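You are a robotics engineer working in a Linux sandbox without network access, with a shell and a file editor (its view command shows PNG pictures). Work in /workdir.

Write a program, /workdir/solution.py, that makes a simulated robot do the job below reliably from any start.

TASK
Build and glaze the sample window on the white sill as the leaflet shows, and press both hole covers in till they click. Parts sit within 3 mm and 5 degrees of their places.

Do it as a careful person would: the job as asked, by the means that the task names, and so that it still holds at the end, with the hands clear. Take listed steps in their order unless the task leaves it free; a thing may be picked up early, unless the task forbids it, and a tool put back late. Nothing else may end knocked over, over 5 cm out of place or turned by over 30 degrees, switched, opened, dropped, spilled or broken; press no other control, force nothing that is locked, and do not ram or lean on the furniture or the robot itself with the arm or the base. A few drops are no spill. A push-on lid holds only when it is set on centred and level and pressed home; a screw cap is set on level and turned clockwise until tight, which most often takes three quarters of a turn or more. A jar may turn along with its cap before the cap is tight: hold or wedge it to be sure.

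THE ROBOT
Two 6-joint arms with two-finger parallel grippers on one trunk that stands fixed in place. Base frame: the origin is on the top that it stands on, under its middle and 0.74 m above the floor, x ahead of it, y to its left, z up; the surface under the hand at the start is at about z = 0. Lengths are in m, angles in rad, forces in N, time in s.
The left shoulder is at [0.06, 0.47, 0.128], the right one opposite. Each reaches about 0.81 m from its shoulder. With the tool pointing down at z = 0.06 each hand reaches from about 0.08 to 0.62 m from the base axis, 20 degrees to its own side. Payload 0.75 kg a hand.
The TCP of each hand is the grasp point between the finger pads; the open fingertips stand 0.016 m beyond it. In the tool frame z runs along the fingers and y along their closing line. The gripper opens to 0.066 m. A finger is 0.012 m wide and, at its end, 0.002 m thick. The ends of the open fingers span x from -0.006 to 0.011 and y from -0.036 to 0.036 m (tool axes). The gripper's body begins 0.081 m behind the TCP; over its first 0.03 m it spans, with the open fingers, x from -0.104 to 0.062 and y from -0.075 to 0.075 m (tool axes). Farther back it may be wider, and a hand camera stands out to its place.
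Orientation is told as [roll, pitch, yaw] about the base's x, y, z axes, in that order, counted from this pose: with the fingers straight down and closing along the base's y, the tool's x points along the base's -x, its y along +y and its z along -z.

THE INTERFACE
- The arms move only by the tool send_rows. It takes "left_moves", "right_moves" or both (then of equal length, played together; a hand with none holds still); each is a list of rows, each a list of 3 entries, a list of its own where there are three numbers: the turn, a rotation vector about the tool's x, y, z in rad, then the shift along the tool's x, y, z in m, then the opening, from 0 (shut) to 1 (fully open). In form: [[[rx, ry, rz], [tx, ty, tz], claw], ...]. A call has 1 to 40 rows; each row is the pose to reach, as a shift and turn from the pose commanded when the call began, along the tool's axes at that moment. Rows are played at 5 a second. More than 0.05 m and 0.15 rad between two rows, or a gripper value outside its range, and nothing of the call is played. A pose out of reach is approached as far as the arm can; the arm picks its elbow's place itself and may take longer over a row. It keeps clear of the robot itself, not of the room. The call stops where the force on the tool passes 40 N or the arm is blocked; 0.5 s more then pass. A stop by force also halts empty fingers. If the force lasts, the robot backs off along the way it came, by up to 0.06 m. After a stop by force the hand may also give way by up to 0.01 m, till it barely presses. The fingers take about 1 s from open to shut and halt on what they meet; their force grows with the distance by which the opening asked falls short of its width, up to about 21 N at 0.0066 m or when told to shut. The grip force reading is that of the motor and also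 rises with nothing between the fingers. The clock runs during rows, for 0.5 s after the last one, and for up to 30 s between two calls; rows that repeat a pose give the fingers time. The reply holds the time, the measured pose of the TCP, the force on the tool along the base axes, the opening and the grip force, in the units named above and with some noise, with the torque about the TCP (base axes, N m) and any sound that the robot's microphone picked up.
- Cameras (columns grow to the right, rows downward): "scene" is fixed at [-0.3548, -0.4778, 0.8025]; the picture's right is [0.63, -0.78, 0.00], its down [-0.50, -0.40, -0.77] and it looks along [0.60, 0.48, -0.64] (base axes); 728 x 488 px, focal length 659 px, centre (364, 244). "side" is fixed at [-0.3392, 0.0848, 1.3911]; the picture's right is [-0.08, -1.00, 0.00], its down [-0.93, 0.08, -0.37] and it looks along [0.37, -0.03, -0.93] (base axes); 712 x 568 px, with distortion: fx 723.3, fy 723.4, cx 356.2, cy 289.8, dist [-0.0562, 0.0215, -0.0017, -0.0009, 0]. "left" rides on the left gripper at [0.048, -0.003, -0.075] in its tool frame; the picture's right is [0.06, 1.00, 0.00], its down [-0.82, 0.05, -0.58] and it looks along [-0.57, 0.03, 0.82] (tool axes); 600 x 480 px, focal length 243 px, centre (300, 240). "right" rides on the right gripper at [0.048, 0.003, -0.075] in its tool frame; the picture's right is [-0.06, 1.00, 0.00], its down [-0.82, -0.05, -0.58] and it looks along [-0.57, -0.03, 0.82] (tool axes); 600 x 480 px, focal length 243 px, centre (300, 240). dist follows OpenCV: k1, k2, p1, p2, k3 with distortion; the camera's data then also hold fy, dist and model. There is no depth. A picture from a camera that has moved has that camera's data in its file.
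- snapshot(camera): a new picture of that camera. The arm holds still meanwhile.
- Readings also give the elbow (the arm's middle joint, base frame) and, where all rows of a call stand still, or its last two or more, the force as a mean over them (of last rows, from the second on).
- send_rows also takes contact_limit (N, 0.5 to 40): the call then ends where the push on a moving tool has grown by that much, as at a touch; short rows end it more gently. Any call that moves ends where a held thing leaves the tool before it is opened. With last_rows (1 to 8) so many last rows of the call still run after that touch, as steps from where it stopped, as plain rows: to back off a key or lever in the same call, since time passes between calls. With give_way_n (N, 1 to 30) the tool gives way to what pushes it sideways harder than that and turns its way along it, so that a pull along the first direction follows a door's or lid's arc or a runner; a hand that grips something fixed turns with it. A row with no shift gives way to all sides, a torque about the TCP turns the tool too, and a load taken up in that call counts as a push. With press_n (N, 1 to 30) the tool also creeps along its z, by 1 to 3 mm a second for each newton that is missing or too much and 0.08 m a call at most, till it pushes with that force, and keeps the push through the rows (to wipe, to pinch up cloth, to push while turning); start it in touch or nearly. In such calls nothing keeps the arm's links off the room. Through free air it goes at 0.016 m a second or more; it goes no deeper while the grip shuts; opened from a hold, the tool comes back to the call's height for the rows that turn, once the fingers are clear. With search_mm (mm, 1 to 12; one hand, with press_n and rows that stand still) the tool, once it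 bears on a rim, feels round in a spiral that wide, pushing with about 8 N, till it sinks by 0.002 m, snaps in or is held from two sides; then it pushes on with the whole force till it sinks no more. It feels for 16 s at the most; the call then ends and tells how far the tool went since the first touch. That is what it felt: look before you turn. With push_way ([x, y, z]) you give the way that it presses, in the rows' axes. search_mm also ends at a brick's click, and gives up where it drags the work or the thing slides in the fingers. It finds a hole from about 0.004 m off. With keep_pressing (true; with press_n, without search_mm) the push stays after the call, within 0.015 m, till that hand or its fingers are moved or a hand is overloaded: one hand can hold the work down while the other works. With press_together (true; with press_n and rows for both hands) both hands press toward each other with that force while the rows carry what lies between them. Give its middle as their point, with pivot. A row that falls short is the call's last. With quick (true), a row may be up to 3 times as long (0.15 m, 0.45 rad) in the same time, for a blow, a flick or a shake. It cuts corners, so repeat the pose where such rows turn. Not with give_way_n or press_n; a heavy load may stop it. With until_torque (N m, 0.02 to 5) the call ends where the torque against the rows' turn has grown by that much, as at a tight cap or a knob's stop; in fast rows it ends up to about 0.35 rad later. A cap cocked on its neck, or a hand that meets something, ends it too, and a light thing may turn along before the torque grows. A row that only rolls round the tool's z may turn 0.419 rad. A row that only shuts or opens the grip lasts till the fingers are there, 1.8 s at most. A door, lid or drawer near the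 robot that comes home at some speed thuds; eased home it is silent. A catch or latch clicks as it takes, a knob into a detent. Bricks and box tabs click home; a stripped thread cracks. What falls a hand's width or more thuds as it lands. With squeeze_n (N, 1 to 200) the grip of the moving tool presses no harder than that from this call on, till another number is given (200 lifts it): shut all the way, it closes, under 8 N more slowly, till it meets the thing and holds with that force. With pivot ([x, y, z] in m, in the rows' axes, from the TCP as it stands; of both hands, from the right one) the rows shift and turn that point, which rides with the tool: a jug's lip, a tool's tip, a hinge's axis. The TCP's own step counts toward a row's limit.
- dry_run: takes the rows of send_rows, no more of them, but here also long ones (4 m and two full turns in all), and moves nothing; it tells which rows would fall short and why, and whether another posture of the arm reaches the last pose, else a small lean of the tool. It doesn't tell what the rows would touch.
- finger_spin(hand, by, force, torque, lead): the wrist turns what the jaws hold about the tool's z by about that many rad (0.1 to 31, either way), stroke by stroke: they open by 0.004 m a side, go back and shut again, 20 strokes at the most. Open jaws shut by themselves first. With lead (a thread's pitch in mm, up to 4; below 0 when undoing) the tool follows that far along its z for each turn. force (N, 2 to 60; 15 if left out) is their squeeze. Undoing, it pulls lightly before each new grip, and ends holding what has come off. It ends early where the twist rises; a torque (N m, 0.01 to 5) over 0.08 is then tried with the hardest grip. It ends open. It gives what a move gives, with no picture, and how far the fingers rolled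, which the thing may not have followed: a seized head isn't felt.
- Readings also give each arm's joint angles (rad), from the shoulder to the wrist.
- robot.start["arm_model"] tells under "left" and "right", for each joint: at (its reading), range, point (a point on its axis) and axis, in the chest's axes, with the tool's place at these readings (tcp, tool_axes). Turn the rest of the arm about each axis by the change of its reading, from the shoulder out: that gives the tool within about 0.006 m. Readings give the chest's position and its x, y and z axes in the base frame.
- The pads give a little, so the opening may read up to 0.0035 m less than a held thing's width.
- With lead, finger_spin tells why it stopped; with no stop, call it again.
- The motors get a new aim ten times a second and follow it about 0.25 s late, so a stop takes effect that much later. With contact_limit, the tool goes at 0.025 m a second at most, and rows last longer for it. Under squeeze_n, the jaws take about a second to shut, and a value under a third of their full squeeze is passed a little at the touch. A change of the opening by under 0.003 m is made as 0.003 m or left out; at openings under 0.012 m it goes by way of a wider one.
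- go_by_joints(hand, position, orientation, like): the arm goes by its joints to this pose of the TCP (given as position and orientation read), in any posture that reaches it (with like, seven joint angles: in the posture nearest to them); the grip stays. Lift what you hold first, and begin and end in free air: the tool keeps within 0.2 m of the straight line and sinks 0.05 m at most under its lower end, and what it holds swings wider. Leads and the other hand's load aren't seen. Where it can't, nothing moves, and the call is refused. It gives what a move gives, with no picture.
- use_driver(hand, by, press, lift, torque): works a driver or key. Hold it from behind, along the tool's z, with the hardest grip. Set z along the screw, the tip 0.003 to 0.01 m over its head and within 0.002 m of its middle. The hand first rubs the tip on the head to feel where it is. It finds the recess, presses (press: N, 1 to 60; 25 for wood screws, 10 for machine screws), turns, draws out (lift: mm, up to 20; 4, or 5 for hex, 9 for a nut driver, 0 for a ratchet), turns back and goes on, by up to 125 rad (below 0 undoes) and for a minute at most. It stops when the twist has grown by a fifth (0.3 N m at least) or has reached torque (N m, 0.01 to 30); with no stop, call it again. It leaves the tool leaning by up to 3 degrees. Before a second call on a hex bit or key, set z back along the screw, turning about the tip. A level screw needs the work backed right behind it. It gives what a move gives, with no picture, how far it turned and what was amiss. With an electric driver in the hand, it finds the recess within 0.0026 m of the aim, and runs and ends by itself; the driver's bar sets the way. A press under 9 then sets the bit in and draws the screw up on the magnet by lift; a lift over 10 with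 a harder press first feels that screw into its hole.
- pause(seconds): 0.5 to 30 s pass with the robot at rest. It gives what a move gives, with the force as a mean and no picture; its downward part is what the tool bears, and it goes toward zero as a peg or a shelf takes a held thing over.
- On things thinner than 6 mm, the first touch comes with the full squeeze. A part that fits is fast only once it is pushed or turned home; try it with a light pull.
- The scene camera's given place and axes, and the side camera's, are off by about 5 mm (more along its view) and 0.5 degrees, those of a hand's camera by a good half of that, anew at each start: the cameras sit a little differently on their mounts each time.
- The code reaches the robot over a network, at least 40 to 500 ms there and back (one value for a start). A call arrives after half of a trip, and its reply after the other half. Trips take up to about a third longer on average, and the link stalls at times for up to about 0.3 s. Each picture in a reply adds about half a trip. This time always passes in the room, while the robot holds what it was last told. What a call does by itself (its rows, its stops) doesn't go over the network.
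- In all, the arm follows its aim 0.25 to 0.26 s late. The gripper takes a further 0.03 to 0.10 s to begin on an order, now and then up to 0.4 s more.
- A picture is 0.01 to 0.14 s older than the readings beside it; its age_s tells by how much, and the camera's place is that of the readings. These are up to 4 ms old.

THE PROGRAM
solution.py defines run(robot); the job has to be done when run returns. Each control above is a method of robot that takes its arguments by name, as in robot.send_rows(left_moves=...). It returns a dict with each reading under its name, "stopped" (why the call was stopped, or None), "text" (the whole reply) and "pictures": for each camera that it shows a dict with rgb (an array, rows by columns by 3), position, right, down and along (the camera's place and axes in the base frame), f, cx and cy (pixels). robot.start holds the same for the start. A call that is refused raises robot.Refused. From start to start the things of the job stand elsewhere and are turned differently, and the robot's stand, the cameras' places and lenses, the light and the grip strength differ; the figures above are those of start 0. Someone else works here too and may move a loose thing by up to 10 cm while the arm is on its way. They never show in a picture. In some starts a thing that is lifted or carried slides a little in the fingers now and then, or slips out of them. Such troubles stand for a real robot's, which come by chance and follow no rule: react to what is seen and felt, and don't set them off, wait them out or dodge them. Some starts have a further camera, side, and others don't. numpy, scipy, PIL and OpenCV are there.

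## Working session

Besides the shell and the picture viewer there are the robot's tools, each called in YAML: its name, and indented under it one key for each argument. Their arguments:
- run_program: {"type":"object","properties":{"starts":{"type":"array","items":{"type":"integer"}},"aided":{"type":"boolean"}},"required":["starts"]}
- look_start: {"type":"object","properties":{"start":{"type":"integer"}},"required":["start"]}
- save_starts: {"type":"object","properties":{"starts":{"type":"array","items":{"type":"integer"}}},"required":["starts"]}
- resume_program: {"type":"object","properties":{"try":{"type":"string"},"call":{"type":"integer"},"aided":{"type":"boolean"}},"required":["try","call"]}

Start 0 reads:
time: 0.0
left_position: [0.3351, 0.1095, 0.2272]
left_orientation: [0.014, 0.01, -0.006]
left_contact_force: [0.1, 0.6, -0.5]
left_wrist_torque: [0.0, 0.01, 0.02]
left_finger_gap: 0.0659
left_gripper_force: 0.0
left_joint angles: [0.92, 0.351, 0.0, 1.094, 0.0, 1.714, 0.913]
left_elbow: [0.157, 0.3441, 0.3889]
right_position: [0.3272, -0.1322, 0.2695]
right_orientation: [-0.014, 0.011, 0.004]
right_contact_force: [0.0, -1.0, -0.1]
right_wrist_torque: [-0.02, 0.04, 0.04]
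right_finger_gap: 0.0659
right_gripper_force: 0.1
right_joint angles: [0.902, 0.29, 0.0, 1.044, 0.0, 1.826, 0.897]
right_elbow: [0.1481, -0.358, 0.399]
chest position: [-0.0, 0.0002, 0.1281]
chest axes: [[1.0, -0.0004, 0.0], [0.0004, 1.0, 0.0], [0.0, 0.0, 1.0]]
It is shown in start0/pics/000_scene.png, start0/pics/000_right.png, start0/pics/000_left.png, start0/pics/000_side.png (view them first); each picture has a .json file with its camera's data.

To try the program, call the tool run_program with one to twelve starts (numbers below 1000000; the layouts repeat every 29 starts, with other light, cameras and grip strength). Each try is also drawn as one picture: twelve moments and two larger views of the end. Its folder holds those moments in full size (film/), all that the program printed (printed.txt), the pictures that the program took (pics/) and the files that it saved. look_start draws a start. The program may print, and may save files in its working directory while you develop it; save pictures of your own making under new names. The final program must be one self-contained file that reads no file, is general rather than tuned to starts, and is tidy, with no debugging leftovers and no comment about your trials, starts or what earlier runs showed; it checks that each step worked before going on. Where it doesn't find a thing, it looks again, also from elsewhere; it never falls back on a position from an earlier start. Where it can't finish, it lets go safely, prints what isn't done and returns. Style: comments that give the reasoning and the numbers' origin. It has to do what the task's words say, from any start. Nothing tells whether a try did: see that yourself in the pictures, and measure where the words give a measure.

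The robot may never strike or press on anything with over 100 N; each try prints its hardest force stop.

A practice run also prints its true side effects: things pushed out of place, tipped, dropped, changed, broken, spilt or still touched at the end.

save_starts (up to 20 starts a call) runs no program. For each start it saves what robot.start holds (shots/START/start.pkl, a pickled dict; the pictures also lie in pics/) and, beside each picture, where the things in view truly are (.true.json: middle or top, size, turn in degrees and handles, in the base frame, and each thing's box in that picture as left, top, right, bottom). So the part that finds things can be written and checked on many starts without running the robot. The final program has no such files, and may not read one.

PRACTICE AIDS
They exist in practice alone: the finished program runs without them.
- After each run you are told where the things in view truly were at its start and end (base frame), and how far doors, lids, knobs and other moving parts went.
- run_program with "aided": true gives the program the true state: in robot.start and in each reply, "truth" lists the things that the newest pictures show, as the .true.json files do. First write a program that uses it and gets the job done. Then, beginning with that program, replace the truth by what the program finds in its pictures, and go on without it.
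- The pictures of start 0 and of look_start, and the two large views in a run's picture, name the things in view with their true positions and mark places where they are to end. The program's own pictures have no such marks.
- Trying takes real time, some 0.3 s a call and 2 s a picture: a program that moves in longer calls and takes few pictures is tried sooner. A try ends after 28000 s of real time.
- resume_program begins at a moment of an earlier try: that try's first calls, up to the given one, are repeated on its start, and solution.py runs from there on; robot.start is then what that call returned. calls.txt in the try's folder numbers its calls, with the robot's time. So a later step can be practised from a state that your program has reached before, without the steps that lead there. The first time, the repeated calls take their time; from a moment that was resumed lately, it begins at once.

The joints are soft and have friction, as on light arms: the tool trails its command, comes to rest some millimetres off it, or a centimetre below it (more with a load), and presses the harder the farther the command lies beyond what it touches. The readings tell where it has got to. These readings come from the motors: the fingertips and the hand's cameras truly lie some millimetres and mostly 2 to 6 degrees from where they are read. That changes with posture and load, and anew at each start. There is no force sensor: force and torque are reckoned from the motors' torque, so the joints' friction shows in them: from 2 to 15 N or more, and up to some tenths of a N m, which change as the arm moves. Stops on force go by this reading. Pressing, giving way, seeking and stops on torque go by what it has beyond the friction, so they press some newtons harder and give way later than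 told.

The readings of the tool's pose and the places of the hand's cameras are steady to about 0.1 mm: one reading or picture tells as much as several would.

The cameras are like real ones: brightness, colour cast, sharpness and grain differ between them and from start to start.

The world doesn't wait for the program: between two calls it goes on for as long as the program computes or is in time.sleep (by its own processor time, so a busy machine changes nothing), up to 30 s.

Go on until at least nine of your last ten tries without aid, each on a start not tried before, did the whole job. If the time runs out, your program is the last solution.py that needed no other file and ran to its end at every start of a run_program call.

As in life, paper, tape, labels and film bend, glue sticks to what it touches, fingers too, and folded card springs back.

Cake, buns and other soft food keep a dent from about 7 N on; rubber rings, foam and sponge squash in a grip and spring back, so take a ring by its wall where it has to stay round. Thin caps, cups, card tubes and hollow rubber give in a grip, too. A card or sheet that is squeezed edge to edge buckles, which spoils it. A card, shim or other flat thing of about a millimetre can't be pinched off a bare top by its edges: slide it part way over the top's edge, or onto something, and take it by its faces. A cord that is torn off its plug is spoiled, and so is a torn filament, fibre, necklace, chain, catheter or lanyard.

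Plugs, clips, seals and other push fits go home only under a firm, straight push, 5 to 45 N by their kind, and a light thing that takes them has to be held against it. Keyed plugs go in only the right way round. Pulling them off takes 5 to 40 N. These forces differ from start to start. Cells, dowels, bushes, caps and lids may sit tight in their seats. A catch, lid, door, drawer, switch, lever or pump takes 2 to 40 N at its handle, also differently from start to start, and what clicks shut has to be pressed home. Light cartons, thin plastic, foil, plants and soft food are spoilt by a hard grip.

```bash
cd /workdir; ls -laR . | head -60; for f in start0/pics/*.json; do echo $f; cat $f; echo; done; nproc; free -g; python3 -V
```

```text
.:
total 16
drwxr-xr-x  4 agent agent 4096 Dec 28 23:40 .
drwxr-xr-x 22 root  root  4096 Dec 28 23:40 ..
drwxr-xr-x  2 agent agent 4096 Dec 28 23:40 pics
drwxr-xr-x  3 agent agent 4096 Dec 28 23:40 start0

./pics:
total 8
drwxr-xr-x 2 agent agent 4096 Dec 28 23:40 .
drwxr-xr-x 4 agent agent 4096 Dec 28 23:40 ..

./start0:
total 12
drwxr-xr-x 3 agent agent 4096 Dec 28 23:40 .
drwxr-xr-x 4 agent agent 4096 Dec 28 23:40 ..
drwxr-xr-x 2 agent agent 4096 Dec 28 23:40 pics

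./start0/pics:
total 1988
drwxr-xr-x 2 agent agent   4096 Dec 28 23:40 .
drwxr-xr-x 3 agent agent   4096 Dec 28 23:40 ..
-rw-r--r-- 1 agent agent    197 Jan  1  1970 000_left.json
-rw-r--r-- 1 agent agent 364830 Jan  1  1970 000_left.png
-rw-r--r-- 1 agent agent    201 Jan  1  1970 000_right.json
-rw-r--r-- 1 agent agent 388202 Jan  1  1970 000_right.png
-rw-r--r-- 1 agent agent    200 Jan  1  1970 000_scene.json
-rw-r--r-- 1 agent agent 616606 Jan  1  1970 000_scene.png
-rw-r--r-- 1 agent agent    279 Jan  1  1970 000_side.json
-rw-r--r-- 1 agent agent 634130 Jan  1  1970 000_side.png
start0/pics/000_left.json
{"position": [0.2877, 0.1058, 0.3025], "right": [-0.0542, 0.9985, 0.0136], "down": [0.8224, 0.0369, 0.5678], "along": [0.5664, 0.0419, -0.823], "f": 243.3, "cx": 300.0, "cy": 240.0, "age_s": 0.076}
start0/pics/000_right.json
{"position": [0.2795, -0.1289, 0.3465], "right": [0.0555, 0.9983, -0.0143], "down": [0.8224, -0.0377, 0.5676], "along": [0.5661, -0.0433, -0.8232], "f": 243.3, "cx": 300.0, "cy": 240.0, "age_s": 0.082}
start0/pics/000_scene.json
{"position": [-0.3548, -0.4778, 0.8025], "right": [0.6287, -0.7776, 0.0], "down": [-0.4956, -0.4007, -0.7706], "along": [0.5993, 0.4845, -0.6373], "f": 658.7, "cx": 364.0, "cy": 244.0, "age_s": 0.086}
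start0/pics/000_side.json
{"position": [-0.3392, 0.0848, 1.3911], "right": [-0.0822, -0.9966, 0.0], "down": [-0.9251, 0.0763, -0.372], "along": [0.3707, -0.0306, -0.9283], "f": 723.3, "cx": 356.2, "cy": 289.8, "fy": 723.4, "dist": [-0.0562, 0.0215, -0.0017, -0.0009, 0], "model": "radial", "age_s": 0.062}
2
               total        used        free      shared  buff/cache   available
Mem:               3           0           3           0           0           3
Swap:              0           0           0
Python 3.13.15
```

View /workdir/start0/pics/000_scene.png

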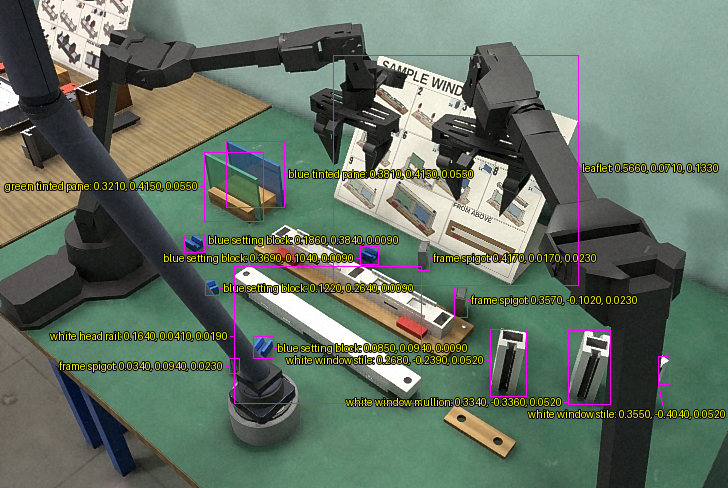

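View /workdir/start0/pics/000_side.png

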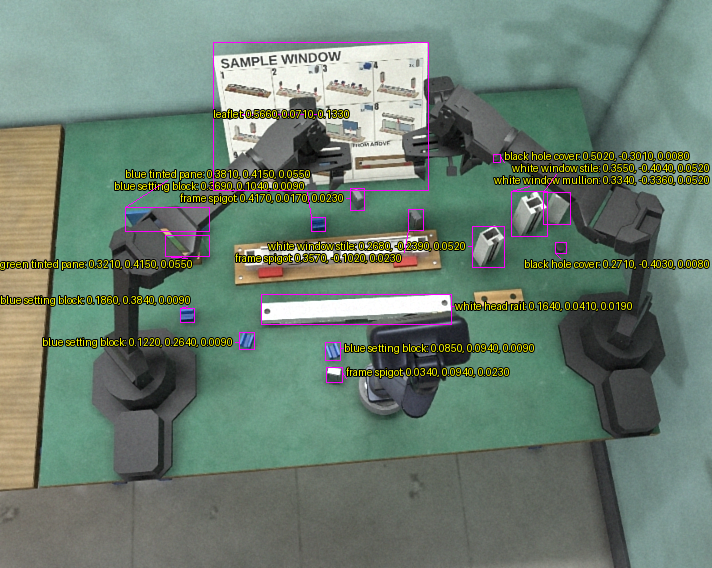

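View /workdir/start0/pics/000_left.png

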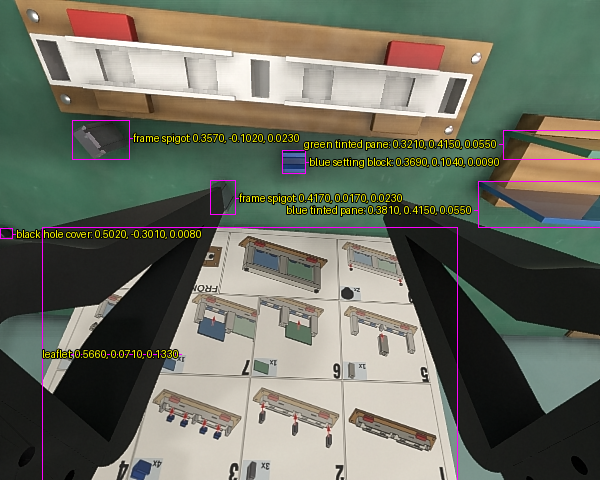

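View /workdir/start0/pics/000_right.png

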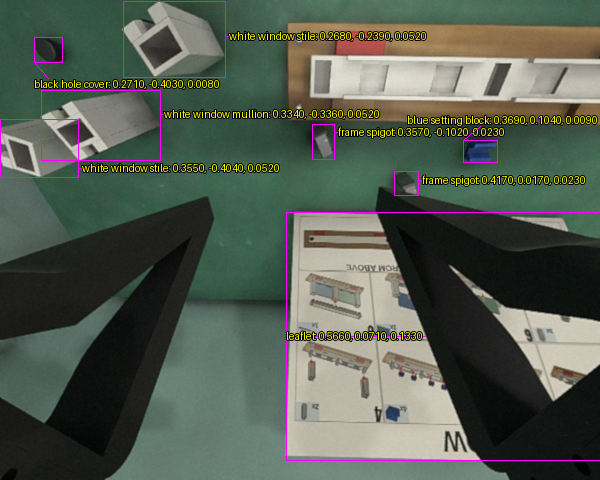

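save_starts:
  starts: [0,1,2,3,4,5,6,7,8,9,10,11,12,13,14]

```text
shots/0: start.pkl, pics/000_scene.true.json, pics/000_right.true.json, pics/000_left.true.json, pics/000_side.true.json
shots/1: start.pkl, pics/000_scene.true.json, pics/000_right.true.json, pics/000_left.true.json, pics/000_side.true.json
shots/2: start.pkl, pics/000_scene.true.json, pics/000_right.true.json, pics/000_left.true.json, pics/000_side.true.json
shots/3: start.pkl, pics/000_scene.true.json, pics/000_right.true.json, pics/000_left.true.json, pics/000_side.true.json
shots/4: start.pkl, pics/000_scene.true.json, pics/000_right.true.json, pics/000_left.true.json, pics/000_side.true.json
shots/5: start.pkl, pics/000_scene.true.json, pics/000_right.true.json, pics/000_left.true.json, pics/000_side.true.json
shots/6: start.pkl, pics/000_scene.true.json, pics/000_right.true.json, pics/000_left.true.json, pics/000_side.true.json
shots/7: start.pkl, pics/000_scene.true.json, pics/000_right.true.json, pics/000_left.true.json, pics/000_side.true.json
shots/8: start.pkl, pics/000_scene.true.json, pics/000_right.true.json, pics/000_left.true.json, pics/000_side.true.json
shots/9: start.pkl, pics/000_scene.true.json, pics/000_right.true.json, pics/000_left.true.json, pics/000_side.true.json
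shots/10: start.pkl, pics/000_scene.true.json, pics/000_right.true.json, pics/000_left.true.json, pics/000_side.true.json
shots/11: start.pkl, pics/000_scene.true.json, pics/000_right.true.json, pics/000_left.true.json, pics/000_side.true.json
shots/12: start.pkl, pics/000_scene.true.json, pics/000_right.true.json, pics/000_left.true.json, pics/000_side.true.json
shots/13: start.pkl, pics/000_scene.true.json, pics/000_right.true.json, pics/000_left.true.json, pics/000_side.true.json
shots/14: start.pkl, pics/000_scene.true.json, pics/000_right.true.json, pics/000_left.true.json, pics/000_side.true.json
```

```bash
cd /workdir; ls -R shots/0 shots/1; cat shots/0/pics/000_side.true.json; python3 -c "
import pickle
d=pickle.load(open('shots/0/start.pkl','rb'))
for k,v in d.items():
    if k=='pictures':
        for c,p in v.items(): print(c,{a:(b if a!='rgb' else b.shape) for a,b in p.items()})
    else: print(k,repr(v))
"; pip list 2>/dev/null
```

```text
shots/0:
pics
start.pkl

shots/0/pics:
000_left.json
000_left.png
000_left.true.json
000_right.json
000_right.png
000_right.true.json
000_scene.json
000_scene.png
000_scene.true.json
000_side.json
000_side.png
000_side.true.json

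shots/1:
pics
start.pkl

shots/1/pics:
000_left.json
000_left.png
000_left.true.json
000_right.json
000_right.png
000_right.true.json
000_scene.json
000_scene.png
000_scene.true.json
000_side.json
000_side.png
000_side.true.json
{"time_s": 0.0, "things": [{"name": "frame spigot", "centre": [0.417, 0.017, 0.023], "size": [0.016, 0.028, 0.046], "yaw": -64.0, "tilt": 0, "foot_top_z": [0.0, 0.046], "box": [350, 188, 364, 210]}, {"name": "white window stile", "centre": [0.268, -0.239, 0.052], "size": [0.032, 0.036, 0.104], "yaw": -155.0, "tilt": 0, "foot_top_z": [0.0, 0.104], "box": [472, 226, 504, 267]}, {"name": "frame spigot", "centre": [0.034, 0.094, 0.023], "size": [0.016, 0.028, 0.046], "yaw": 165.0, "tilt": 0, "foot_top_z": [0.0, 0.046], "box": [326, 367, 342, 382]}, {"name": "white window mullion", "centre": [0.334, -0.336, 0.052], "size": [0.041, 0.036, 0.104], "yaw": 20.0, "tilt": 0, "foot_top_z": [0.0, 0.104], "box": [511, 191, 547, 236]}, {"name": "frame spigot", "centre": [0.357, -0.102, 0.023], "size": [0.016, 0.028, 0.046], "yaw": -64.0, "tilt": 0, "foot_top_z": [0.0, 0.046], "box": [408, 209, 423, 230]}, {"name": "white window stile", "centre": [0.355, -0.404, 0.052], "size": [0.032, 0.036, 0.104], "yaw": -111.0, "tilt": 0, "foot_top_z": [0.0, 0.104], "box": [543, 192, 570, 224]}, {"name": "blue setting block", "centre": [0.085, 0.094, 0.009], "size": [0.026, 0.022, 0.018], "yaw": 15.0, "tilt": 0, "foot_top_z": [0.0, 0.018], "box": [325, 342, 340, 360]}, {"name": "blue setting block", "centre": [0.122, 0.264, 0.009], "size": [0.026, 0.022, 0.018], "yaw": -21.0, "tilt": 0, "foot_top_z": [0.0, 0.018], "box": [239, 332, 254, 349]}, {"name": "blue setting block", "centre": [0.186, 0.384, 0.009], "size": [0.026, 0.022, 0.018], "yaw": 89.0, "tilt": 0, "foot_top_z":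 [0.0, 0.018], "box": [180, 308, 194, 322]}, {"name": "blue setting block", "centre": [0.369, 0.104, 0.009], "size": [0.026, 0.022, 0.018], "yaw": -86.0, "tilt": 0, "foot_top_z": [0.0, 0.018], "box": [311, 217, 325, 231]}, {"name": "green tinted pane", "centre": [0.321, 0.415, 0.055], "size": [0.151, 0.006, 0.098], "yaw": -90.0, "tilt": 0, "foot_top_z": [0.006, 0.104], "box": [165, 235, 209, 256]}, {"name": "blue tinted pane", "centre": [0.381, 0.415, 0.055], "size": [0.151, 0.006, 0.098], "yaw": -90.0, "tilt": 0, "foot_top_z": [0.006, 0.104], "box": [125, 207, 209, 231]}, {"name": "white head rail", "centre": [0.164, 0.041, 0.019], "size": [0.38, 0.036, 0.037], "yaw": -92.0, "tilt": 0, "foot_top_z": [0.0, 0.037], "box": [261, 294, 451, 324]}, {"name": "black hole cover", "centre": [0.502, -0.301, 0.008], "size": [0.021, 0.021, 0.016], "yaw": 136.0, "tilt": 0, "foot_top_z": [0.0, 0.016], "box": [493, 154, 500, 162]}, {"name": "black hole cover", "centre": [0.271, -0.403, 0.008], "size": [0.021, 0.021, 0.016], "yaw": 27.0, "tilt": 0, "foot_top_z": [0.0, 0.016], "box": [555, 242, 566, 253]}, {"name": "leaflet", "centre": [0.566, 0.071, 0.133], "size": [0.42, 0.193, 0.265], "yaw": -90.0, "tilt": 0, "foot_top_z": [0.0, 0.265], "box": [213, 42, 428, 190]}]}stopped None
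text 'time: 0.0\nleft_position: [0.3351, 0.1095, 0.2272]\nleft_orientation: [0.014, 0.01, -0.006]\nleft_contact_force: [0.1, 0.6, -0.5]\nleft_wrist_torque: [0.0, 0.01, 0.02]\nleft_finger_gap: 0.0659\nleft_gripper_force: 0.0\nleft_joint angles: [0.92, 0.351, 0.0, 1.094, 0.0, 1.714, 0.913]\nleft_elbow: [0.157, 0.3441, 0.3889]\nright_position: [0.3272, -0.1322, 0.2695]\nright_orientation: [-0.014, 0.011, 0.004]\nright_contact_force: [0.0, -1.0, -0.1]\nright_wrist_torque: [-0.02, 0.04, 0.04]\nright_finger_gap: 0.0659\nright_gripper_force: 0.1\nright_joint angles: [0.902, 0.29, 0.0, 1.044, 0.0, 1.826, 0.897]\nright_elbow: [0.1481, -0.358, 0.399]\nchest position: [-0.0, 0.0002, 0.1281]\nchest axes: [[1.0, -0.0004, 0.0], [0.0004, 1.0, 0.0], [0.0, 0.0, 1.0]]'
time 0.0
left_position [0.3351, 0.1095, 0.2272]
left_orientation [0.014, 0.01, -0.006]
left_contact_force [0.1, 0.6, -0.5]
left_wrist_torque [0.0, 0.01, 0.02]
left_finger_gap 0.0659
left_gripper_force 0.0
left_joint angles [0.92, 0.351, 0.0, 1.094, 0.0, 1.714, 0.913]
left_elbow [0.157, 0.3441, 0.3889]
right_position [0.3272, -0.1322, 0.2695]
right_orientation [-0.014, 0.011, 0.004]
right_contact_force [0.0, -1.0, -0.1]
right_wrist_torque [-0.02, 0.04, 0.04]
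right_finger_gap 0.0659
right_gripper_force 0.1
right_joint angles [0.902, 0.29, 0.0, 1.044, 0.0, 1.826, 0.897]
right_elbow [0.1481, -0.358, 0.399]
chest position [-0.0, 0.0002, 0.1281]
chest axes [[1.0, -0.0004, 0.0], [0.0004, 1.0, 0.0], [0.0, 0.0, 1.0]]
scene {'position': array([-0.3548, -0.4778,  0.8025]), 'right': array([ 0.6287, -0.7776,  0.    ]), 'down': array([-0.4956, -0.4007, -0.7706]), 'along': array([ 0.5993,  0.4845, -0.6373]), 'f': 658.7, 'cx': 364.0, 'cy': 244.0, 'age_s': 0.086, 'rgb': (488, 728, 3)}
right {'position': array([ 0.2795, -0.1289,  0.3465]), 'right': array([ 0.0555,  0.9983, -0.0143]), 'down': array([ 0.8224, -0.0377,  0.5676]), 'along': array([ 0.5661, -0.0433, -0.8232]), 'f': 243.3, 'cx': 300.0, 'cy': 240.0, 'age_s': 0.082, 'rgb': (480, 600, 3)}
left {'position': array([0.2877, 0.1058, 0.3025]), 'right': array([-0.0542,  0.9985,  0.0136]), 'down': array([0.8224, 0.0369, 0.5678]), 'along': array([ 0.5664,  0.0419, -0.823 ]), 'f': 243.3, 'cx': 300.0, 'cy': 240.0, 'age_s': 0.076, 'rgb': (480, 600, 3)}
side {'position': array([-0.3392,  0.0848,  1.3911]), 'right': array([-0.0822, -0.9966,  0.    ]), 'down': array([-0.9251,  0.0763, -0.372 ]), 'along': array([ 0.3707, -0.0306, -0.9283]), 'f': 723.3, 'cx': 356.2, 'cy': 289.8, 'fy': 723.4, 'dist': array([-0.0562,  0.0215, -0.0017, -0.0009,  0.    ]), 'model': 'radial', 'age_s': 0.062, 'rgb': (568, 712, 3)}
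arm_model {'left': {'at': [0.91892, 0.35099, 0.0, 1.0938, 0.00017, 1.71426, 0.91246], 'range': [[-3.05433, 3.05433], [-1.81514, 1.22173], [0.0, 0.0], [0.03491, 3.10669], [-3.05433, 3.05433], [-1.8326, 2.19911], [-3.05433, 3.05433]], 'point': [[0.06, 0.47, -0.048], [0.06, 0.47, 0.0], [0.06, 0.47, 0.0], [0.1565, 0.3436, 0.2613], [0.2769, 0.1858, 0.2864], [0.337, 0.107, 0.299], [0.3359, 0.1084, 0.1943]], 'axis': [[0.0, 0.0, -1.0], [0.795, 0.6067, 0.0], [0.0, 0.0, 0.0], [0.795, 0.6067, 0.0], [-0.6018, 0.7886, -0.1258], [0.795, 0.6066, -0.0002], [0.0108, -0.0137, 0.9998]], 'slides': [False, False, False, False, False, False, False], 'tcp': [0.335, 0.1097, 0.0993], 'tool_axes': [[-0.9999, 0.0056, 0.01], [0.0057, 0.9999, 0.0136], [-0.01, 0.0137, -0.9999]]}, 'right': {'at': [0.90146, 0.2892, 0.0, 1.04441, 0.00017, 1.82509, 0.89675], 'range': [[-3.05433, 3.05433], [-1.81514, 1.22173], [0.0, 0.0], [0.03491, 3.10669], [-3.05433, 3.05433], [-1.8326, 2.19911], [-3.05433, 3.05433]], 'point': [[0.06, -0.47, -0.048], [0.06, -0.47, 0.0], [0.06, -0.47, 0.0], [0.1485, -0.3581, 0.2706], [0.2691, -0.2057, 0.3176], [0.3294, -0.1294, 0.3411], [0.3283, -0.1308, 0.2363]], 'axis': [[0.0, 0.0, 1.0], [-0.7843, 0.6204, 0.0], [0.0, 0.0, 0.0], [-0.7843, 0.6204, 0.0], [0.6031, 0.7623, 0.2349], [-0.7843, 0.6204, 0.0002], [-0.0109, -0.0133, -0.9999]], 'slides': [False, False, False, False, False, False, False], 'tcp': [0.3273, -0.1321, 0.1413], 'tool_axes': [[-0.9999, -0.0039, 0.0101], [-0.0041, 0.9999, -0.0133], [-0.0101, -0.0133, -0.9999]]}}
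```

save_starts:
  starts: [15,16,17,18,19,20,21,22,23,24,25,26,27,28]

```text
shots/15: start.pkl, pics/000_scene.true.json, pics/000_right.true.json, pics/000_left.true.json, pics/000_side.true.json
shots/16: start.pkl, pics/000_scene.true.json, pics/000_right.true.json, pics/000_left.true.json, pics/000_side.true.json
shots/17: start.pkl, pics/000_scene.true.json, pics/000_right.true.json, pics/000_left.true.json, pics/000_side.true.json
shots/18: start.pkl, pics/000_scene.true.json, pics/000_right.true.json, pics/000_left.true.json, pics/000_side.true.json
shots/19: start.pkl, pics/000_scene.true.json, pics/000_right.true.json, pics/000_left.true.json, pics/000_side.true.json
shots/20: start.pkl, pics/000_scene.true.json, pics/000_right.true.json, pics/000_left.true.json, pics/000_side.true.json
shots/21: start.pkl, pics/000_scene.true.json, pics/000_right.true.json, pics/000_left.true.json, pics/000_side.true.json
shots/22: start.pkl, pics/000_scene.true.json, pics/000_right.true.json, pics/000_left.true.json, pics/000_side.true.json
shots/23: start.pkl, pics/000_scene.true.json, pics/000_right.true.json, pics/000_left.true.json, pics/000_side.true.json
shots/24: start.pkl, pics/000_scene.true.json, pics/000_right.true.json, pics/000_left.true.json, pics/000_side.true.json
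shots/25: start.pkl, pics/000_scene.true.json, pics/000_right.true.json, pics/000_left.true.json, pics/000_side.true.json
shots/26: start.pkl, pics/000_scene.true.json, pics/000_right.true.json, pics/000_left.true.json, pics/000_side.true.json
shots/27: start.pkl, pics/000_scene.true.json, pics/000_right.true.json, pics/000_left.true.json, pics/000_side.true.json
shots/28: start.pkl, pics/000_scene.true.json, pics/000_right.true.json, pics/000_left.true.json, pics/000_side.true.json
```

```bash
cd /workdir; python3 -c "
import numpy,scipy,cv2,PIL;print(numpy.__version__,scipy.__version__,cv2.__version__,PIL.__version__)
import pickle,json,glob
for s in range(29):
    d=pickle.load(open(f'shots/{s}/start.pkl','rb'))
    th={}
    for f in glob.glob(f'shots/{s}/pics/*.true.json'):
        for t in json.load(open(f))['things']:
            th[(t['name'],tuple(t['centre']))]=t
    print('==',s,{c:(p['rgb'].shape[:2],p['f'],'dist' in p) for c,p in d['pictures'].items()}, d['pictures']['scene']['position'], d['chest position'], d['left_position'],d['right_position'])
    if s<8:
      for k in sorted(th):
        t=th[k];print('   ',t['name'],t['centre'],t['size'],t['yaw'],t['tilt'],t['foot_top_z'])
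"; which gcc g++ cc; python3 -c "import torch" ; python3 -c "import mujoco"; python3 -c "import matplotlib"; python3 -c "import sklearn";  python3 -c "import numba"
```

```text
2.3.5 1.16.1 4.12.0 12.3.0
== 0 {'scene': ((488, 728), 658.7, False), 'right': ((480, 600), 243.3, False), 'left': ((480, 600), 243.3, False), 'side': ((568, 712), 723.3, True)} [-0.3548 -0.4778  0.8025] [-0.0, 0.0002, 0.1281] [0.3351, 0.1095, 0.2272] [0.3272, -0.1322, 0.2695]
    black hole cover [0.271, -0.403, 0.008] [0.021, 0.021, 0.016] 27.0 0 [0.0, 0.016]
    black hole cover [0.502, -0.301, 0.008] [0.021, 0.021, 0.016] 136.0 0 [0.0, 0.016]
    blue setting block [0.085, 0.094, 0.009] [0.026, 0.022, 0.018] 15.0 0 [0.0, 0.018]
    blue setting block [0.122, 0.264, 0.009] [0.026, 0.022, 0.018] -21.0 0 [0.0, 0.018]
    blue setting block [0.186, 0.384, 0.009] [0.026, 0.022, 0.018] 89.0 0 [0.0, 0.018]
    blue setting block [0.369, 0.104, 0.009] [0.026, 0.022, 0.018] -86.0 0 [0.0, 0.018]
    blue tinted pane [0.381, 0.415, 0.055] [0.151, 0.006, 0.098] -90.0 0 [0.006, 0.104]
    frame spigot [0.034, 0.094, 0.023] [0.016, 0.028, 0.046] 165.0 0 [0.0, 0.046]
    frame spigot [0.357, -0.102, 0.023] [0.016, 0.028, 0.046] -64.0 0 [0.0, 0.046]
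    frame spigot [0.417, 0.017, 0.023] [0.016, 0.028, 0.046] -64.0 0 [0.0, 0.046]
    green tinted pane [0.321, 0.415, 0.055] [0.151, 0.006, 0.098] -90.0 0 [0.006, 0.104]
    leaflet [0.566, 0.071, 0.133] [0.42, 0.193, 0.265] -90.0 0 [0.0, 0.265]
    white head rail [0.164, 0.041, 0.019] [0.38, 0.036, 0.037] -92.0 0 [0.0, 0.037]
    white window mullion [0.334, -0.336, 0.052] [0.041, 0.036, 0.104] 20.0 0 [0.0, 0.104]
    white window stile [0.268, -0.239, 0.052] [0.032, 0.036, 0.104] -155.0 0 [0.0, 0.104]
    white window stile [0.355, -0.404, 0.052] [0.032, 0.036, 0.104] -111.0 0 [0.0, 0.104]
== 1 {'scene': ((488, 728), 670.4, False), 'right': ((480, 600), 243.3, False), 'left': ((480, 600), 243.3, False), 'side': ((568, 712), 546.4, True)} [-0.348   0.6182  1.1735] [0.0, 0.0, 0.128] [0.3407, 0.2417, 0.2285] [0.2745, -0.0894, 0.2745]
    black hole cover [0.274, -0.046, 0.008] [0.021, 0.021, 0.016] -149.0 0 [0.0, 0.016]
    black hole cover [0.474, -0.071, 0.008] [0.021, 0.021, 0.016] 98.0 0 [0.0, 0.016]
    blue setting block [0.162, 0.283, 0.009] [0.026, 0.022, 0.018] -40.0 0 [0.0, 0.018]
    blue setting block [0.267, 0.105, 0.009] [0.026, 0.022, 0.018] 62.0 0 [0.0, 0.018]
    blue setting block [0.281, 0.158, 0.009] [0.026, 0.022, 0.018] 106.0 0 [0.0, 0.018]
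    blue setting block [0.43, -0.063, 0.009] [0.026, 0.022, 0.018] -174.0 0 [0.0, 0.018]
    blue tinted pane [0.431, 0.365, 0.055] [0.151, 0.006, 0.098] -90.0 0 [0.006, 0.104]
    frame spigot [0.066, -0.271, 0.023] [0.016, 0.028, 0.046] 25.0 0 [0.0, 0.046]
    frame spigot [0.294, -0.27, 0.023] [0.016, 0.028, 0.046] 11.0 0 [0.0, 0.046]
    frame spigot [0.484, -0.149, 0.023] [0.016, 0.028, 0.046] 140.0 0 [0.0, 0.046]
    green tinted pane [0.371, 0.365, 0.055] [0.151, 0.006, 0.098] -90.0 0 [0.006, 0.104]
    leaflet [0.617, -0.04, 0.133] [0.42, 0.193, 0.265] -89.0 0 [0.0, 0.265]
    white head rail [0.213, 0.039, 0.019] [0.38, 0.036, 0.037] -91.0 0 [0.0, 0.037]
    white window mullion [0.112, 0.103, 0.052] [0.041, 0.036, 0.104] -136.0 0 [0.0, 0.104]
    white window stile [0.439, 0.007, 0.052] [0.032, 0.036, 0.104] -113.0 0 [0.0, 0.104]
    white window stile [0.454, -0.276, 0.052] [0.032, 0.036, 0.104] -69.0 0 [0.0, 0.104]
== 2 {'scene': ((488, 728), 495.0, False), 'right': ((480, 600), 243.3, False), 'left': ((480, 600), 243.3, False), 'side': ((568, 712), 723.3, True)} [-0.2328  0.4193  0.9404] [0.0001, 0.0001, 0.128] [0.3431, 0.0802, 0.227] [0.35, -0.2253, 0.2286]
    black hole cover [0.06, -0.132, 0.008] [0.021, 0.021, 0.016] -62.0 0 [0.0, 0.016]
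    black hole cover [0.238, -0.39, 0.008] [0.021, 0.021, 0.016] -17.0 0 [0.0, 0.016]
    blue setting block [0.079, 0.234, 0.009] [0.026, 0.022, 0.018] 170.0 0 [0.0, 0.018]
    blue setting block [0.208, 0.221, 0.009] [0.026, 0.022, 0.018] 152.0 0 [0.0, 0.018]
    blue setting block [0.368, 0.193, 0.009] [0.026, 0.022, 0.018] 37.0 0 [0.0, 0.018]
    blue setting block [0.577, 0.282, 0.009] [0.026, 0.022, 0.018] 134.0 0 [0.0, 0.018]
    blue tinted pane [0.381, 0.315, 0.055] [0.151, 0.006, 0.098] -90.0 0 [0.006, 0.104]
    frame spigot [0.079, -0.217, 0.023] [0.016, 0.028, 0.046] -49.0 0 [0.0, 0.046]
    frame spigot [0.332, -0.378, 0.023] [0.016, 0.028, 0.046] 0.0 0 [0.0, 0.046]
    frame spigot [0.401, -0.427, 0.023] [0.016, 0.028, 0.046] -91.0 0 [0.0, 0.046]
    green tinted pane [0.321, 0.315, 0.055] [0.151, 0.006, 0.098] -90.0 0 [0.006, 0.104]
    leaflet [0.572, 0.003, 0.133] [0.42, 0.193, 0.265] -90.0 0 [0.0, 0.265]
    white head rail [0.17, -0.049, 0.019] [0.38, 0.036, 0.037] -92.0 0 [0.0, 0.037]
    white window mullion [0.333, -0.465, 0.052] [0.041, 0.036, 0.104] 160.0 0 [0.0, 0.104]
    white window stile [0.254, -0.316, 0.052] [0.032, 0.036, 0.104] 171.0 0 [0.0, 0.104]
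    white window stile [0.399, -0.326, 0.052] [0.032, 0.036, 0.104] -8.0 0 [0.0, 0.104]
== 3 {'scene': ((488, 728), 670.4, False), 'right': ((480, 600), 243.3, False), 'left': ((480, 600), 243.3, False), 'side': ((568, 712), 514.8, True)} [-0.2787  0.7891  1.2109] [0.0002, 0.0, 0.128] [0.3265, 0.1334, 0.228] [0.3285, -0.1289, 0.2683]
    black hole cover [0.246, -0.309, 0.008] [0.021, 0.021, 0.016] 71.0 0 [0.0, 0.016]
    black hole cover [0.308, -0.236, 0.008] [0.021, 0.021, 0.016] -147.0 0 [0.0, 0.016]
    blue setting block [0.151, 0.313, 0.009] [0.026, 0.022, 0.018] 163.0 0 [0.0, 0.018]
    blue setting block [0.394, 0.183, 0.009] [0.026, 0.022, 0.018] -70.0 0 [0.0, 0.018]
    blue setting block [0.402, 0.077, 0.009] [0.026, 0.022, 0.018] -93.0 0 [0.0, 0.018]
    blue setting block [0.478, 0.491, 0.009] [0.026, 0.022, 0.018] -5.0 0 [0.0, 0.018]
    blue tinted pane [0.381, 0.415, 0.055] [0.151, 0.006, 0.098] -90.0 0 [0.006, 0.104]
    frame spigot [0.025, -0.227, 0.023] [0.016, 0.028, 0.046] -122.0 0 [0.0, 0.046]
    frame spigot [0.241, -0.238, 0.023] [0.016, 0.028, 0.046] 121.0 0 [0.0, 0.046]
    frame spigot [0.347, -0.179, 0.023] [0.016, 0.028, 0.046] -140.0 0 [0.0, 0.046]
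    green tinted pane [0.321, 0.415, 0.055] [0.151, 0.006, 0.098] -90.0 0 [0.006, 0.104]
    leaflet [0.543, 0.062, 0.133] [0.42, 0.193, 0.265] -89.0 0 [0.0, 0.265]
    white head rail [0.178, 0.058, 0.019] [0.38, 0.036, 0.037] 100.0 0 [0.0, 0.037]
    white window mullion [0.259, -0.451, 0.052] [0.041, 0.036, 0.104] 91.0 0 [0.0, 0.104]
    white window stile [-0.008, -0.338, 0.052] [0.032, 0.036, 0.104] -160.0 0 [0.0, 0.104]
    white window stile [0.344, -0.331, 0.052] [0.032, 0.036, 0.104] 7.0 0 [0.0, 0.104]
== 4 {'scene': ((488, 728), 670.4, False), 'right': ((480, 600), 243.3, False), 'left': ((480, 600), 243.3, False), 'side': ((568, 712), 489.1, True)} [-0.3473  0.6435  0.6379] [0.0, 0.0001, 0.1279] [0.3388, 0.2447, 0.2289] [0.2862, -0.0389, 0.2275]
    black hole cover [0.211, -0.179, 0.008] [0.021, 0.021, 0.016] -33.0 0 [0.0, 0.016]
    black hole cover [0.298, -0.3, 0.008] [0.021, 0.021, 0.016] 44.0 0 [0.0, 0.016]
    blue setting block [0.094, 0.266, 0.009] [0.026, 0.022, 0.018] -109.0 0 [0.0, 0.018]
    blue setting block [0.124, 0.353, 0.009] [0.026, 0.022, 0.018] 162.0 0 [0.0, 0.018]
    blue setting block [0.143, 0.282, 0.009] [0.026, 0.022, 0.018] 116.0 0 [0.0, 0.018]
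    blue setting block [0.233, 0.117, 0.009] [0.026, 0.022, 0.018] 78.0 0 [0.0, 0.018]
    blue tinted pane [0.431, 0.365, 0.055] [0.151, 0.006, 0.098] -90.0 0 [0.006, 0.104]
    frame spigot [0.276, -0.393, 0.023] [0.016, 0.028, 0.046] -55.0 0 [0.0, 0.046]
    frame spigot [0.448, -0.126, 0.023] [0.016, 0.028, 0.046] 109.0 0 [0.0, 0.046]
    frame spigot [0.497, -0.313, 0.023] [0.016, 0.028, 0.046] -10.0 0 [0.0, 0.046]
    green tinted pane [0.371, 0.365, 0.055] [0.151, 0.006, 0.098] -90.0 0 [0.006, 0.104]
    leaflet [0.615, 0.02, 0.133] [0.42, 0.193, 0.265] -90.0 0 [0.0, 0.265]
    white head rail [0.107, -0.044, 0.019] [0.38, 0.036, 0.037] -93.0 0 [0.0, 0.037]
    white window mullion [0.445, 0.097, 0.052] [0.041, 0.036, 0.104] -48.0 0 [0.0, 0.104]
    white window stile [0.175, -0.005, 0.052] [0.032, 0.036, 0.104] 0.0 0 [0.0, 0.104]
    white window stile [0.179, -0.307, 0.052] [0.032, 0.036, 0.104] 35.0 0 [0.0, 0.104]
== 5 {'scene': ((488, 728), 611.6, False), 'right': ((480, 600), 243.3, False), 'left': ((480, 600), 243.3, False), 'side': ((568, 712), 705.9, True)} [-0.1467 -0.5962  0.8697] [-0.0001, -0.0001, 0.1279] [0.3366, 0.1047, 0.2607] [0.291, -0.2001, 0.2885]
    black hole cover [0.361, -0.334, 0.008] [0.021, 0.021, 0.016] -104.0 0 [0.0, 0.016]
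    black hole cover [0.539, -0.327, 0.008] [0.021, 0.021, 0.016] -151.0 0 [0.0, 0.016]
    blue setting block [0.055, 0.283, 0.009] [0.026, 0.022, 0.018] 139.0 0 [0.0, 0.018]
    blue setting block [0.268, -0.012, 0.009] [0.026, 0.022, 0.018] -41.0 0 [0.0, 0.018]
    blue setting block [0.429, 0.108, 0.009] [0.026, 0.022, 0.018] -31.0 0 [0.0, 0.018]
    blue setting block [0.549, 0.275, 0.009] [0.026, 0.022, 0.018] -95.0 0 [0.0, 0.018]
    blue tinted pane [0.431, 0.315, 0.055] [0.151, 0.006, 0.098] -90.0 0 [0.006, 0.104]
    frame spigot [0.125, -0.221, 0.023] [0.016, 0.028, 0.046] -159.0 0 [0.0, 0.046]
    frame spigot [0.28, -0.116, 0.023] [0.016, 0.028, 0.046] -44.0 0 [0.0, 0.046]
    frame spigot [0.425, -0.079, 0.023] [0.016, 0.028, 0.046] -130.0 0 [0.0, 0.046]
    green tinted pane [0.371, 0.315, 0.055] [0.151, 0.006, 0.098] -90.0 0 [0.006, 0.104]
    leaflet [0.617, -0.012, 0.133] [0.42, 0.193, 0.265] -91.0 0 [0.0, 0.265]
    white head rail [0.197, 0.046, 0.019] [0.38, 0.036, 0.037] -87.0 0 [0.0, 0.037]
    white window mullion [0.125, -0.321, 0.052] [0.041, 0.036, 0.104] -80.0 0 [0.0, 0.104]
    white window stile [0.301, -0.341, 0.052] [0.032, 0.036, 0.104] -5.0 0 [0.0, 0.104]
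    white window stile [0.429, -0.366, 0.052] [0.032, 0.036, 0.104] 23.0 0 [0.0, 0.104]
== 6 {'scene': ((488, 728), 601.9, False), 'right': ((480, 600), 243.3, False), 'left': ((480, 600), 243.3, False), 'side': ((568, 712), 626.7, True)} [-0.3846 -0.5339  0.7901] [0.0001, 0.0001, 0.1281] [0.3322, 0.2531, 0.2288] [0.3511, -0.0414, 0.2282]
    black hole cover [0.17, -0.326, 0.008] [0.021, 0.021, 0.016] 157.0 0 [0.0, 0.016]
    black hole cover [0.449, -0.006, 0.008] [0.021, 0.021, 0.016] -60.0 0 [0.0, 0.016]
    blue setting block [0.176, 0.18, 0.009] [0.026, 0.022, 0.018] 10.0 0 [0.0, 0.018]
    blue setting block [0.2, 0.434, 0.009] [0.026, 0.022, 0.018] 76.0 0 [0.0, 0.018]
    blue setting block [0.214, 0.271, 0.009] [0.026, 0.022, 0.018] 8.0 0 [0.0, 0.018]
    blue setting block [0.462, 0.254, 0.009] [0.026, 0.022, 0.018] 34.0 0 [0.0, 0.018]
    blue tinted pane [0.431, 0.365, 0.055] [0.151, 0.006, 0.098] -90.0 0 [0.006, 0.104]
    frame spigot [0.065, -0.267, 0.023] [0.016, 0.028, 0.046] -11.0 0 [0.0, 0.046]
    frame spigot [0.33, -0.436, 0.023] [0.016, 0.028, 0.046] -101.0 0 [0.0, 0.046]
    frame spigot [0.366, -0.265, 0.023] [0.016, 0.028, 0.046] -33.0 0 [0.0, 0.046]
    green tinted pane [0.371, 0.365, 0.055] [0.151, 0.006, 0.098] -90.0 0 [0.006, 0.104]
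    leaflet [0.606, -0.007, 0.133] [0.42, 0.193, 0.265] -90.0 0 [0.0, 0.265]
    white head rail [0.238, -0.009, 0.019] [0.38, 0.036, 0.037] -89.0 0 [0.0, 0.037]
    white window mullion [0.134, -0.13, 0.052] [0.041, 0.036, 0.104] 70.0 0 [0.0, 0.104]
    white window stile [0.152, -0.228, 0.052] [0.032, 0.036, 0.104] -174.0 0 [0.0, 0.104]
    white window stile [0.483, -0.273, 0.052] [0.032, 0.036, 0.104] 157.0 0 [0.0, 0.104]
== 7 {'scene': ((488, 728), 519.8, False), 'right': ((480, 600), 243.3, False), 'left': ((480, 600), 243.3, False), 'side': ((568, 712), 723.3, True)} [-0.076   0.5361  0.951 ] [0.0001, 0.0001, 0.128] [0.3112, 0.167, 0.2286] [0.2734, -0.0919, 0.272]
    black hole cover [0.245, -0.171, 0.008] [0.021, 0.021, 0.016] 44.0 0 [0.0, 0.016]
    black hole cover [0.435, -0.448, 0.008] [0.021, 0.021, 0.016] -100.0 0 [0.0, 0.016]
    blue setting block [0.213, 0.293, 0.009] [0.026, 0.022, 0.018] 168.0 0 [0.0, 0.018]
    blue setting block [0.216, 0.388, 0.009] [0.026, 0.022, 0.018] -1.0 0 [0.0, 0.018]
    blue setting block [0.246, 0.147, 0.009] [0.026, 0.022, 0.018] 115.0 0 [0.0, 0.018]
    blue setting block [0.316, 0.447, 0.009] [0.026, 0.022, 0.018] -55.0 0 [0.0, 0.018]
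    blue tinted pane [0.431, 0.365, 0.055] [0.151, 0.006, 0.098] -90.0 0 [0.006, 0.104]
    frame spigot [0.164, -0.352, 0.023] [0.016, 0.028, 0.046] -97.0 0 [0.0, 0.046]
    frame spigot [0.254, -0.118, 0.023] [0.016, 0.028, 0.046] 49.0 0 [0.0, 0.046]
    frame spigot [0.403, -0.043, 0.023] [0.016, 0.028, 0.046] -128.0 0 [0.0, 0.046]
    green tinted pane [0.371, 0.365, 0.055] [0.151, 0.006, 0.098] -90.0 0 [0.006, 0.104]
    leaflet [0.617, 0.033, 0.133] [0.42, 0.193, 0.265] -88.0 0 [0.0, 0.265]
    white head rail [0.159, -0.016, 0.019] [0.38, 0.036, 0.037] -96.0 0 [0.0, 0.037]
    white window mullion [0.445, -0.109, 0.052] [0.041, 0.036, 0.104] 164.0 0 [0.0, 0.104]
    white window stile [0.292, -0.279, 0.052] [0.032, 0.036, 0.104] -111.0 0 [0.0, 0.104]
    white window stile [0.521, -0.227, 0.052] [0.032, 0.036, 0.104] 105.0 0 [0.0, 0.104]
== 8 {'scene': ((488, 728), 617.4, False), 'right': ((480, 600), 243.3, False), 'left': ((480, 600), 243.3, False), 'side': ((568, 712), 640.8, True)} [-0.2455 -0.4653  0.8266] [-0.0001, 0.0, 0.1282] [0.2849, 0.0433, 0.26] [0.4188, -0.3031, 0.2279]
== 9 {'scene': ((488, 728), 471.6, False), 'right': ((480, 600), 243.3, False), 'left': ((480, 600), 243.3, False), 'side': ((568, 712), 600.6, True)} [-0.2349 -0.4506  0.8539] [-0.0001, 0.0, 0.128] [0.3022, 0.3636, 0.3182] [0.2887, 0.0019, 0.2265]
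== 10 {'scene': ((488, 728), 670.4, False), 'right': ((480, 600), 243.3, False), 'left': ((480, 600), 243.3, False), 'side': ((568, 712), 572.0, True)} [-0.1821  0.7715  1.1201] [0.0001, 0.0, 0.1278] [0.2869, 0.0243, 0.2264] [0.4062, -0.3278, 0.2497]
== 11 {'scene': ((488, 728), 477.1, False), 'right': ((480, 600), 243.3, False), 'left': ((480, 600), 243.3, False), 'side': ((568, 712), 723.3, True)} [0.5845 0.6519 0.6921] [0.0002, 0.0001, 0.128] [0.3508, 0.0342, 0.2263] [0.2714, -0.2269, 0.3111]
== 12 {'scene': ((488, 728), 515.8, False), 'right': ((480, 600), 243.3, False), 'left': ((480, 600), 243.3, False), 'side': ((568, 712), 522.7, True)} [0.4795 0.713  0.6921] [-0.0001, -0.0, 0.1279] [0.3309, 0.1217, 0.2639] [0.3124, -0.1633, 0.2283]
== 13 {'scene': ((488, 728), 670.4, False), 'right': ((480, 600), 243.3, False), 'left': ((480, 600), 243.3, False), 'side': ((568, 712), 562.1, True)} [-0.2312  0.6816  1.1877] [0.0001, 0.0001, 0.128] [0.3401, 0.0903, 0.2267] [0.3479, -0.2303, 0.2284]
== 14 {'scene': ((488, 728), 630.7, False), 'right': ((480, 600), 243.3, False), 'left': ((480, 600), 243.3, False), 'side': ((568, 712), 563.8, True)} [-0.3837  0.5157  0.8164] [0.0001, -0.0, 0.1281] [0.3616, 0.2094, 0.2284] [0.3261, -0.1349, 0.2556]
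== 15 {'scene': ((488, 728), 563.5, False), 'right': ((480, 600), 243.3, False), 'left': ((480, 600), 243.3, False), 'side': ((568, 712), 723.3, True)} [-0.3867  0.6424  0.75  ] [-0.0001, 0.0001, 0.128] [0.3666, 0.1994, 0.2279] [0.337, -0.1048, 0.2277]
== 16 {'scene': ((488, 728), 670.4, False), 'right': ((480, 600), 243.3, False), 'left': ((480, 600), 243.3, False), 'side': ((568, 712), 723.3, True)} [0.4798 1.1913 0.8622] [-0.0001, -0.0003, 0.128] [0.3381, 0.2462, 0.2289] [0.3498, -0.0476, 0.2261]
== 17 {'scene': ((488, 728), 646.5, False), 'right': ((480, 600), 243.3, False), 'left': ((480, 600), 243.3, False), 'side': ((568, 712), 552.9, True)} [-0.5757 -0.4239  0.6824] [0.0, -0.0002, 0.1281] [0.3116, 0.2786, 0.2703] [0.3467, -0.0655, 0.2471]
== 18 {'scene': ((488, 728), 670.4, False), 'right': ((480, 600), 243.3, False), 'left': ((480, 600), 243.3, False), 'side': ((568, 712), 713.9, True)} [-0.5275  0.7684  0.9913] [-0.0001, 0.0, 0.128] [0.3309, 0.1229, 0.2675] [0.3195, -0.1502, 0.2601]
== 19 {'scene': ((488, 728), 532.4, False), 'right': ((480, 600), 243.3, False), 'left': ((480, 600), 243.3, False), 'side': ((568, 712), 596.9, True)} [-0.3149 -0.4445  0.9608] [-0.0001, 0.0001, 0.1279] [0.3194, 0.1507, 0.2734] [0.3964, -0.4695, 0.2676]
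== 20 {'scene': ((488, 728), 495.2, False), 'right': ((480, 600), 243.3, False), 'left': ((480, 600), 243.3, False), 'side': ((568, 712), 637.5, True)} [0.6102 0.785  0.6997] [-0.0001, -0.0001, 0.1279] [0.2745, 0.088, 0.2763] [0.4166, -0.3274, 0.2288]
== 21 {'scene': ((488, 728), 472.7, False), 'right': ((480, 600), 243.3, False), 'left': ((480, 600), 243.3, False), 'side': ((568, 712), 705.1, True)} [-0.1097  0.4938  0.9051] [-0.0001, -0.0, 0.1281] [0.3464, 0.0654, 0.227] [0.3166, -0.156, 0.2283]
== 22 {'scene': ((488, 728), 575.9, False), 'right': ((480, 600), 243.3, False), 'left': ((480, 600), 243.3, False), 'side': ((568, 712), 674.9, True)} [-0.2611  0.5463  0.8491] [-0.0001, 0.0001, 0.128] [0.3477, 0.0587, 0.2267] [0.3071, -0.2848, 0.3421]
== 23 {'scene': ((488, 728), 670.4, False), 'right': ((480, 600), 243.3, False), 'left': ((480, 600), 243.3, False), 'side': ((568, 712), 689.7, True)} [-0.1555  0.7369  1.1677] [0.0, -0.0, 0.128] [0.3192, 0.15, 0.2282] [0.3573, -0.2164, 0.2279]
== 24 {'scene': ((488, 728), 667.9, False), 'right': ((480, 600), 243.3, False), 'left': ((480, 600), 243.3, False), 'side': ((568, 712), 640.9, True)} [-0.2121  0.587   0.8568] [-0.0001, -0.0002, 0.1281] [0.285, 0.307, 0.3451] [0.2871, -0.028, 0.2473]
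== 25 {'scene': ((488, 728), 670.4, False), 'right': ((480, 600), 243.3, False), 'left': ((480, 600), 243.3, False), 'side': ((568, 712), 456.3, True)} [-0.1996 -0.5685  1.0049] [-0.0002, 0.0001, 0.128] [0.3291, 0.127, 0.228] [0.3954, -0.4696, 0.221]
== 26 {'scene': ((488, 728), 528.3, False), 'right': ((480, 600), 243.3, False), 'left': ((480, 600), 243.3, False), 'side': ((568, 712), 723.3, True)} [0.6126 0.5446 0.8627] [-0.0001, 0.0001, 0.1282] [0.3173, 0.2729, 0.3051] [0.2876, -0.0244, 0.2269]
== 27 {'scene': ((488, 728), 568.3, False), 'right': ((480, 600), 243.3, False), 'left': ((480, 600), 243.3, False), 'side': ((568, 712), 608.5, True)} [-0.2244 -0.4161  0.9223] [-0.0001, 0.0001, 0.1279] [0.3348, 0.2504, 0.2676] [0.3401, -0.0931, 0.2271]
== 28 {'scene': ((488, 728), 507.2, False), 'right': ((480, 600), 243.3, False), 'left': ((480, 600), 243.3, False), 'side': ((568, 712), 557.9, True)} [0.5177 0.7041 0.7751] [0.0, -0.0, 0.1279] [0.3471, 0.4058, 0.288] [0.2885, -0.0082, 0.2266]which: no gcc in (/usr/local/sbin:/usr/local/bin:/usr/sbin:/usr/bin:/sbin:/bin)
which: no g++ in (/usr/local/sbin:/usr/local/bin:/usr/sbin:/usr/bin:/sbin:/bin)
which: no cc in (/usr/local/sbin:/usr/local/bin:/usr/sbin:/usr/bin:/sbin:/bin)
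Traceback (most recent call last):
  File "<string>", line 1, in <module>
    import torch
ModuleNotFoundError: No module named 'torch'
Traceback (most recent call last):
  File "<string>", line 1, in <module>
    import matplotlib
ModuleNotFoundError: No module named 'matplotlib'
Traceback (most recent call last):
  File "<string>", line 1, in <module>
    import sklearn
ModuleNotFoundError: No module named 'sklearn'
Traceback (most recent call last):
  File "<string>", line 1, in <module>
    import numba
ModuleNotFoundError: No module named 'numba'
```

```bash
cd /workdir; mkdir -p v; python3 -c "
import cv2,numpy as np
for cam in ['scene','side']:
  for g in range(0,29,6):
    ims=[cv2.imread(f'shots/{s}/pics/000_{cam}.png') for s in range(g,min(g+6,29))]
    for s,i in zip(range(g,g+6),ims): cv2.putText(i,str(s),(5,25),0,1,(0,0,255),2)
    while len(ims)<6: ims.append(ims[0]*0)
    cv2.imwrite(f'v/{cam}_{g}.png',np.vstack([np.hstack(ims[:3]),np.hstack(ims[3:])]))
i=cv2.imread('shots/0/pics/000_left.png'); i=cv2.rotate(i,cv2.ROTATE_180); cv2.imwrite('v/a.png',cv2.resize(i,None,fx=2.5,fy=2.5,interpolation=cv2.INTER_CUBIC))
"
```

```text
(no output)
```

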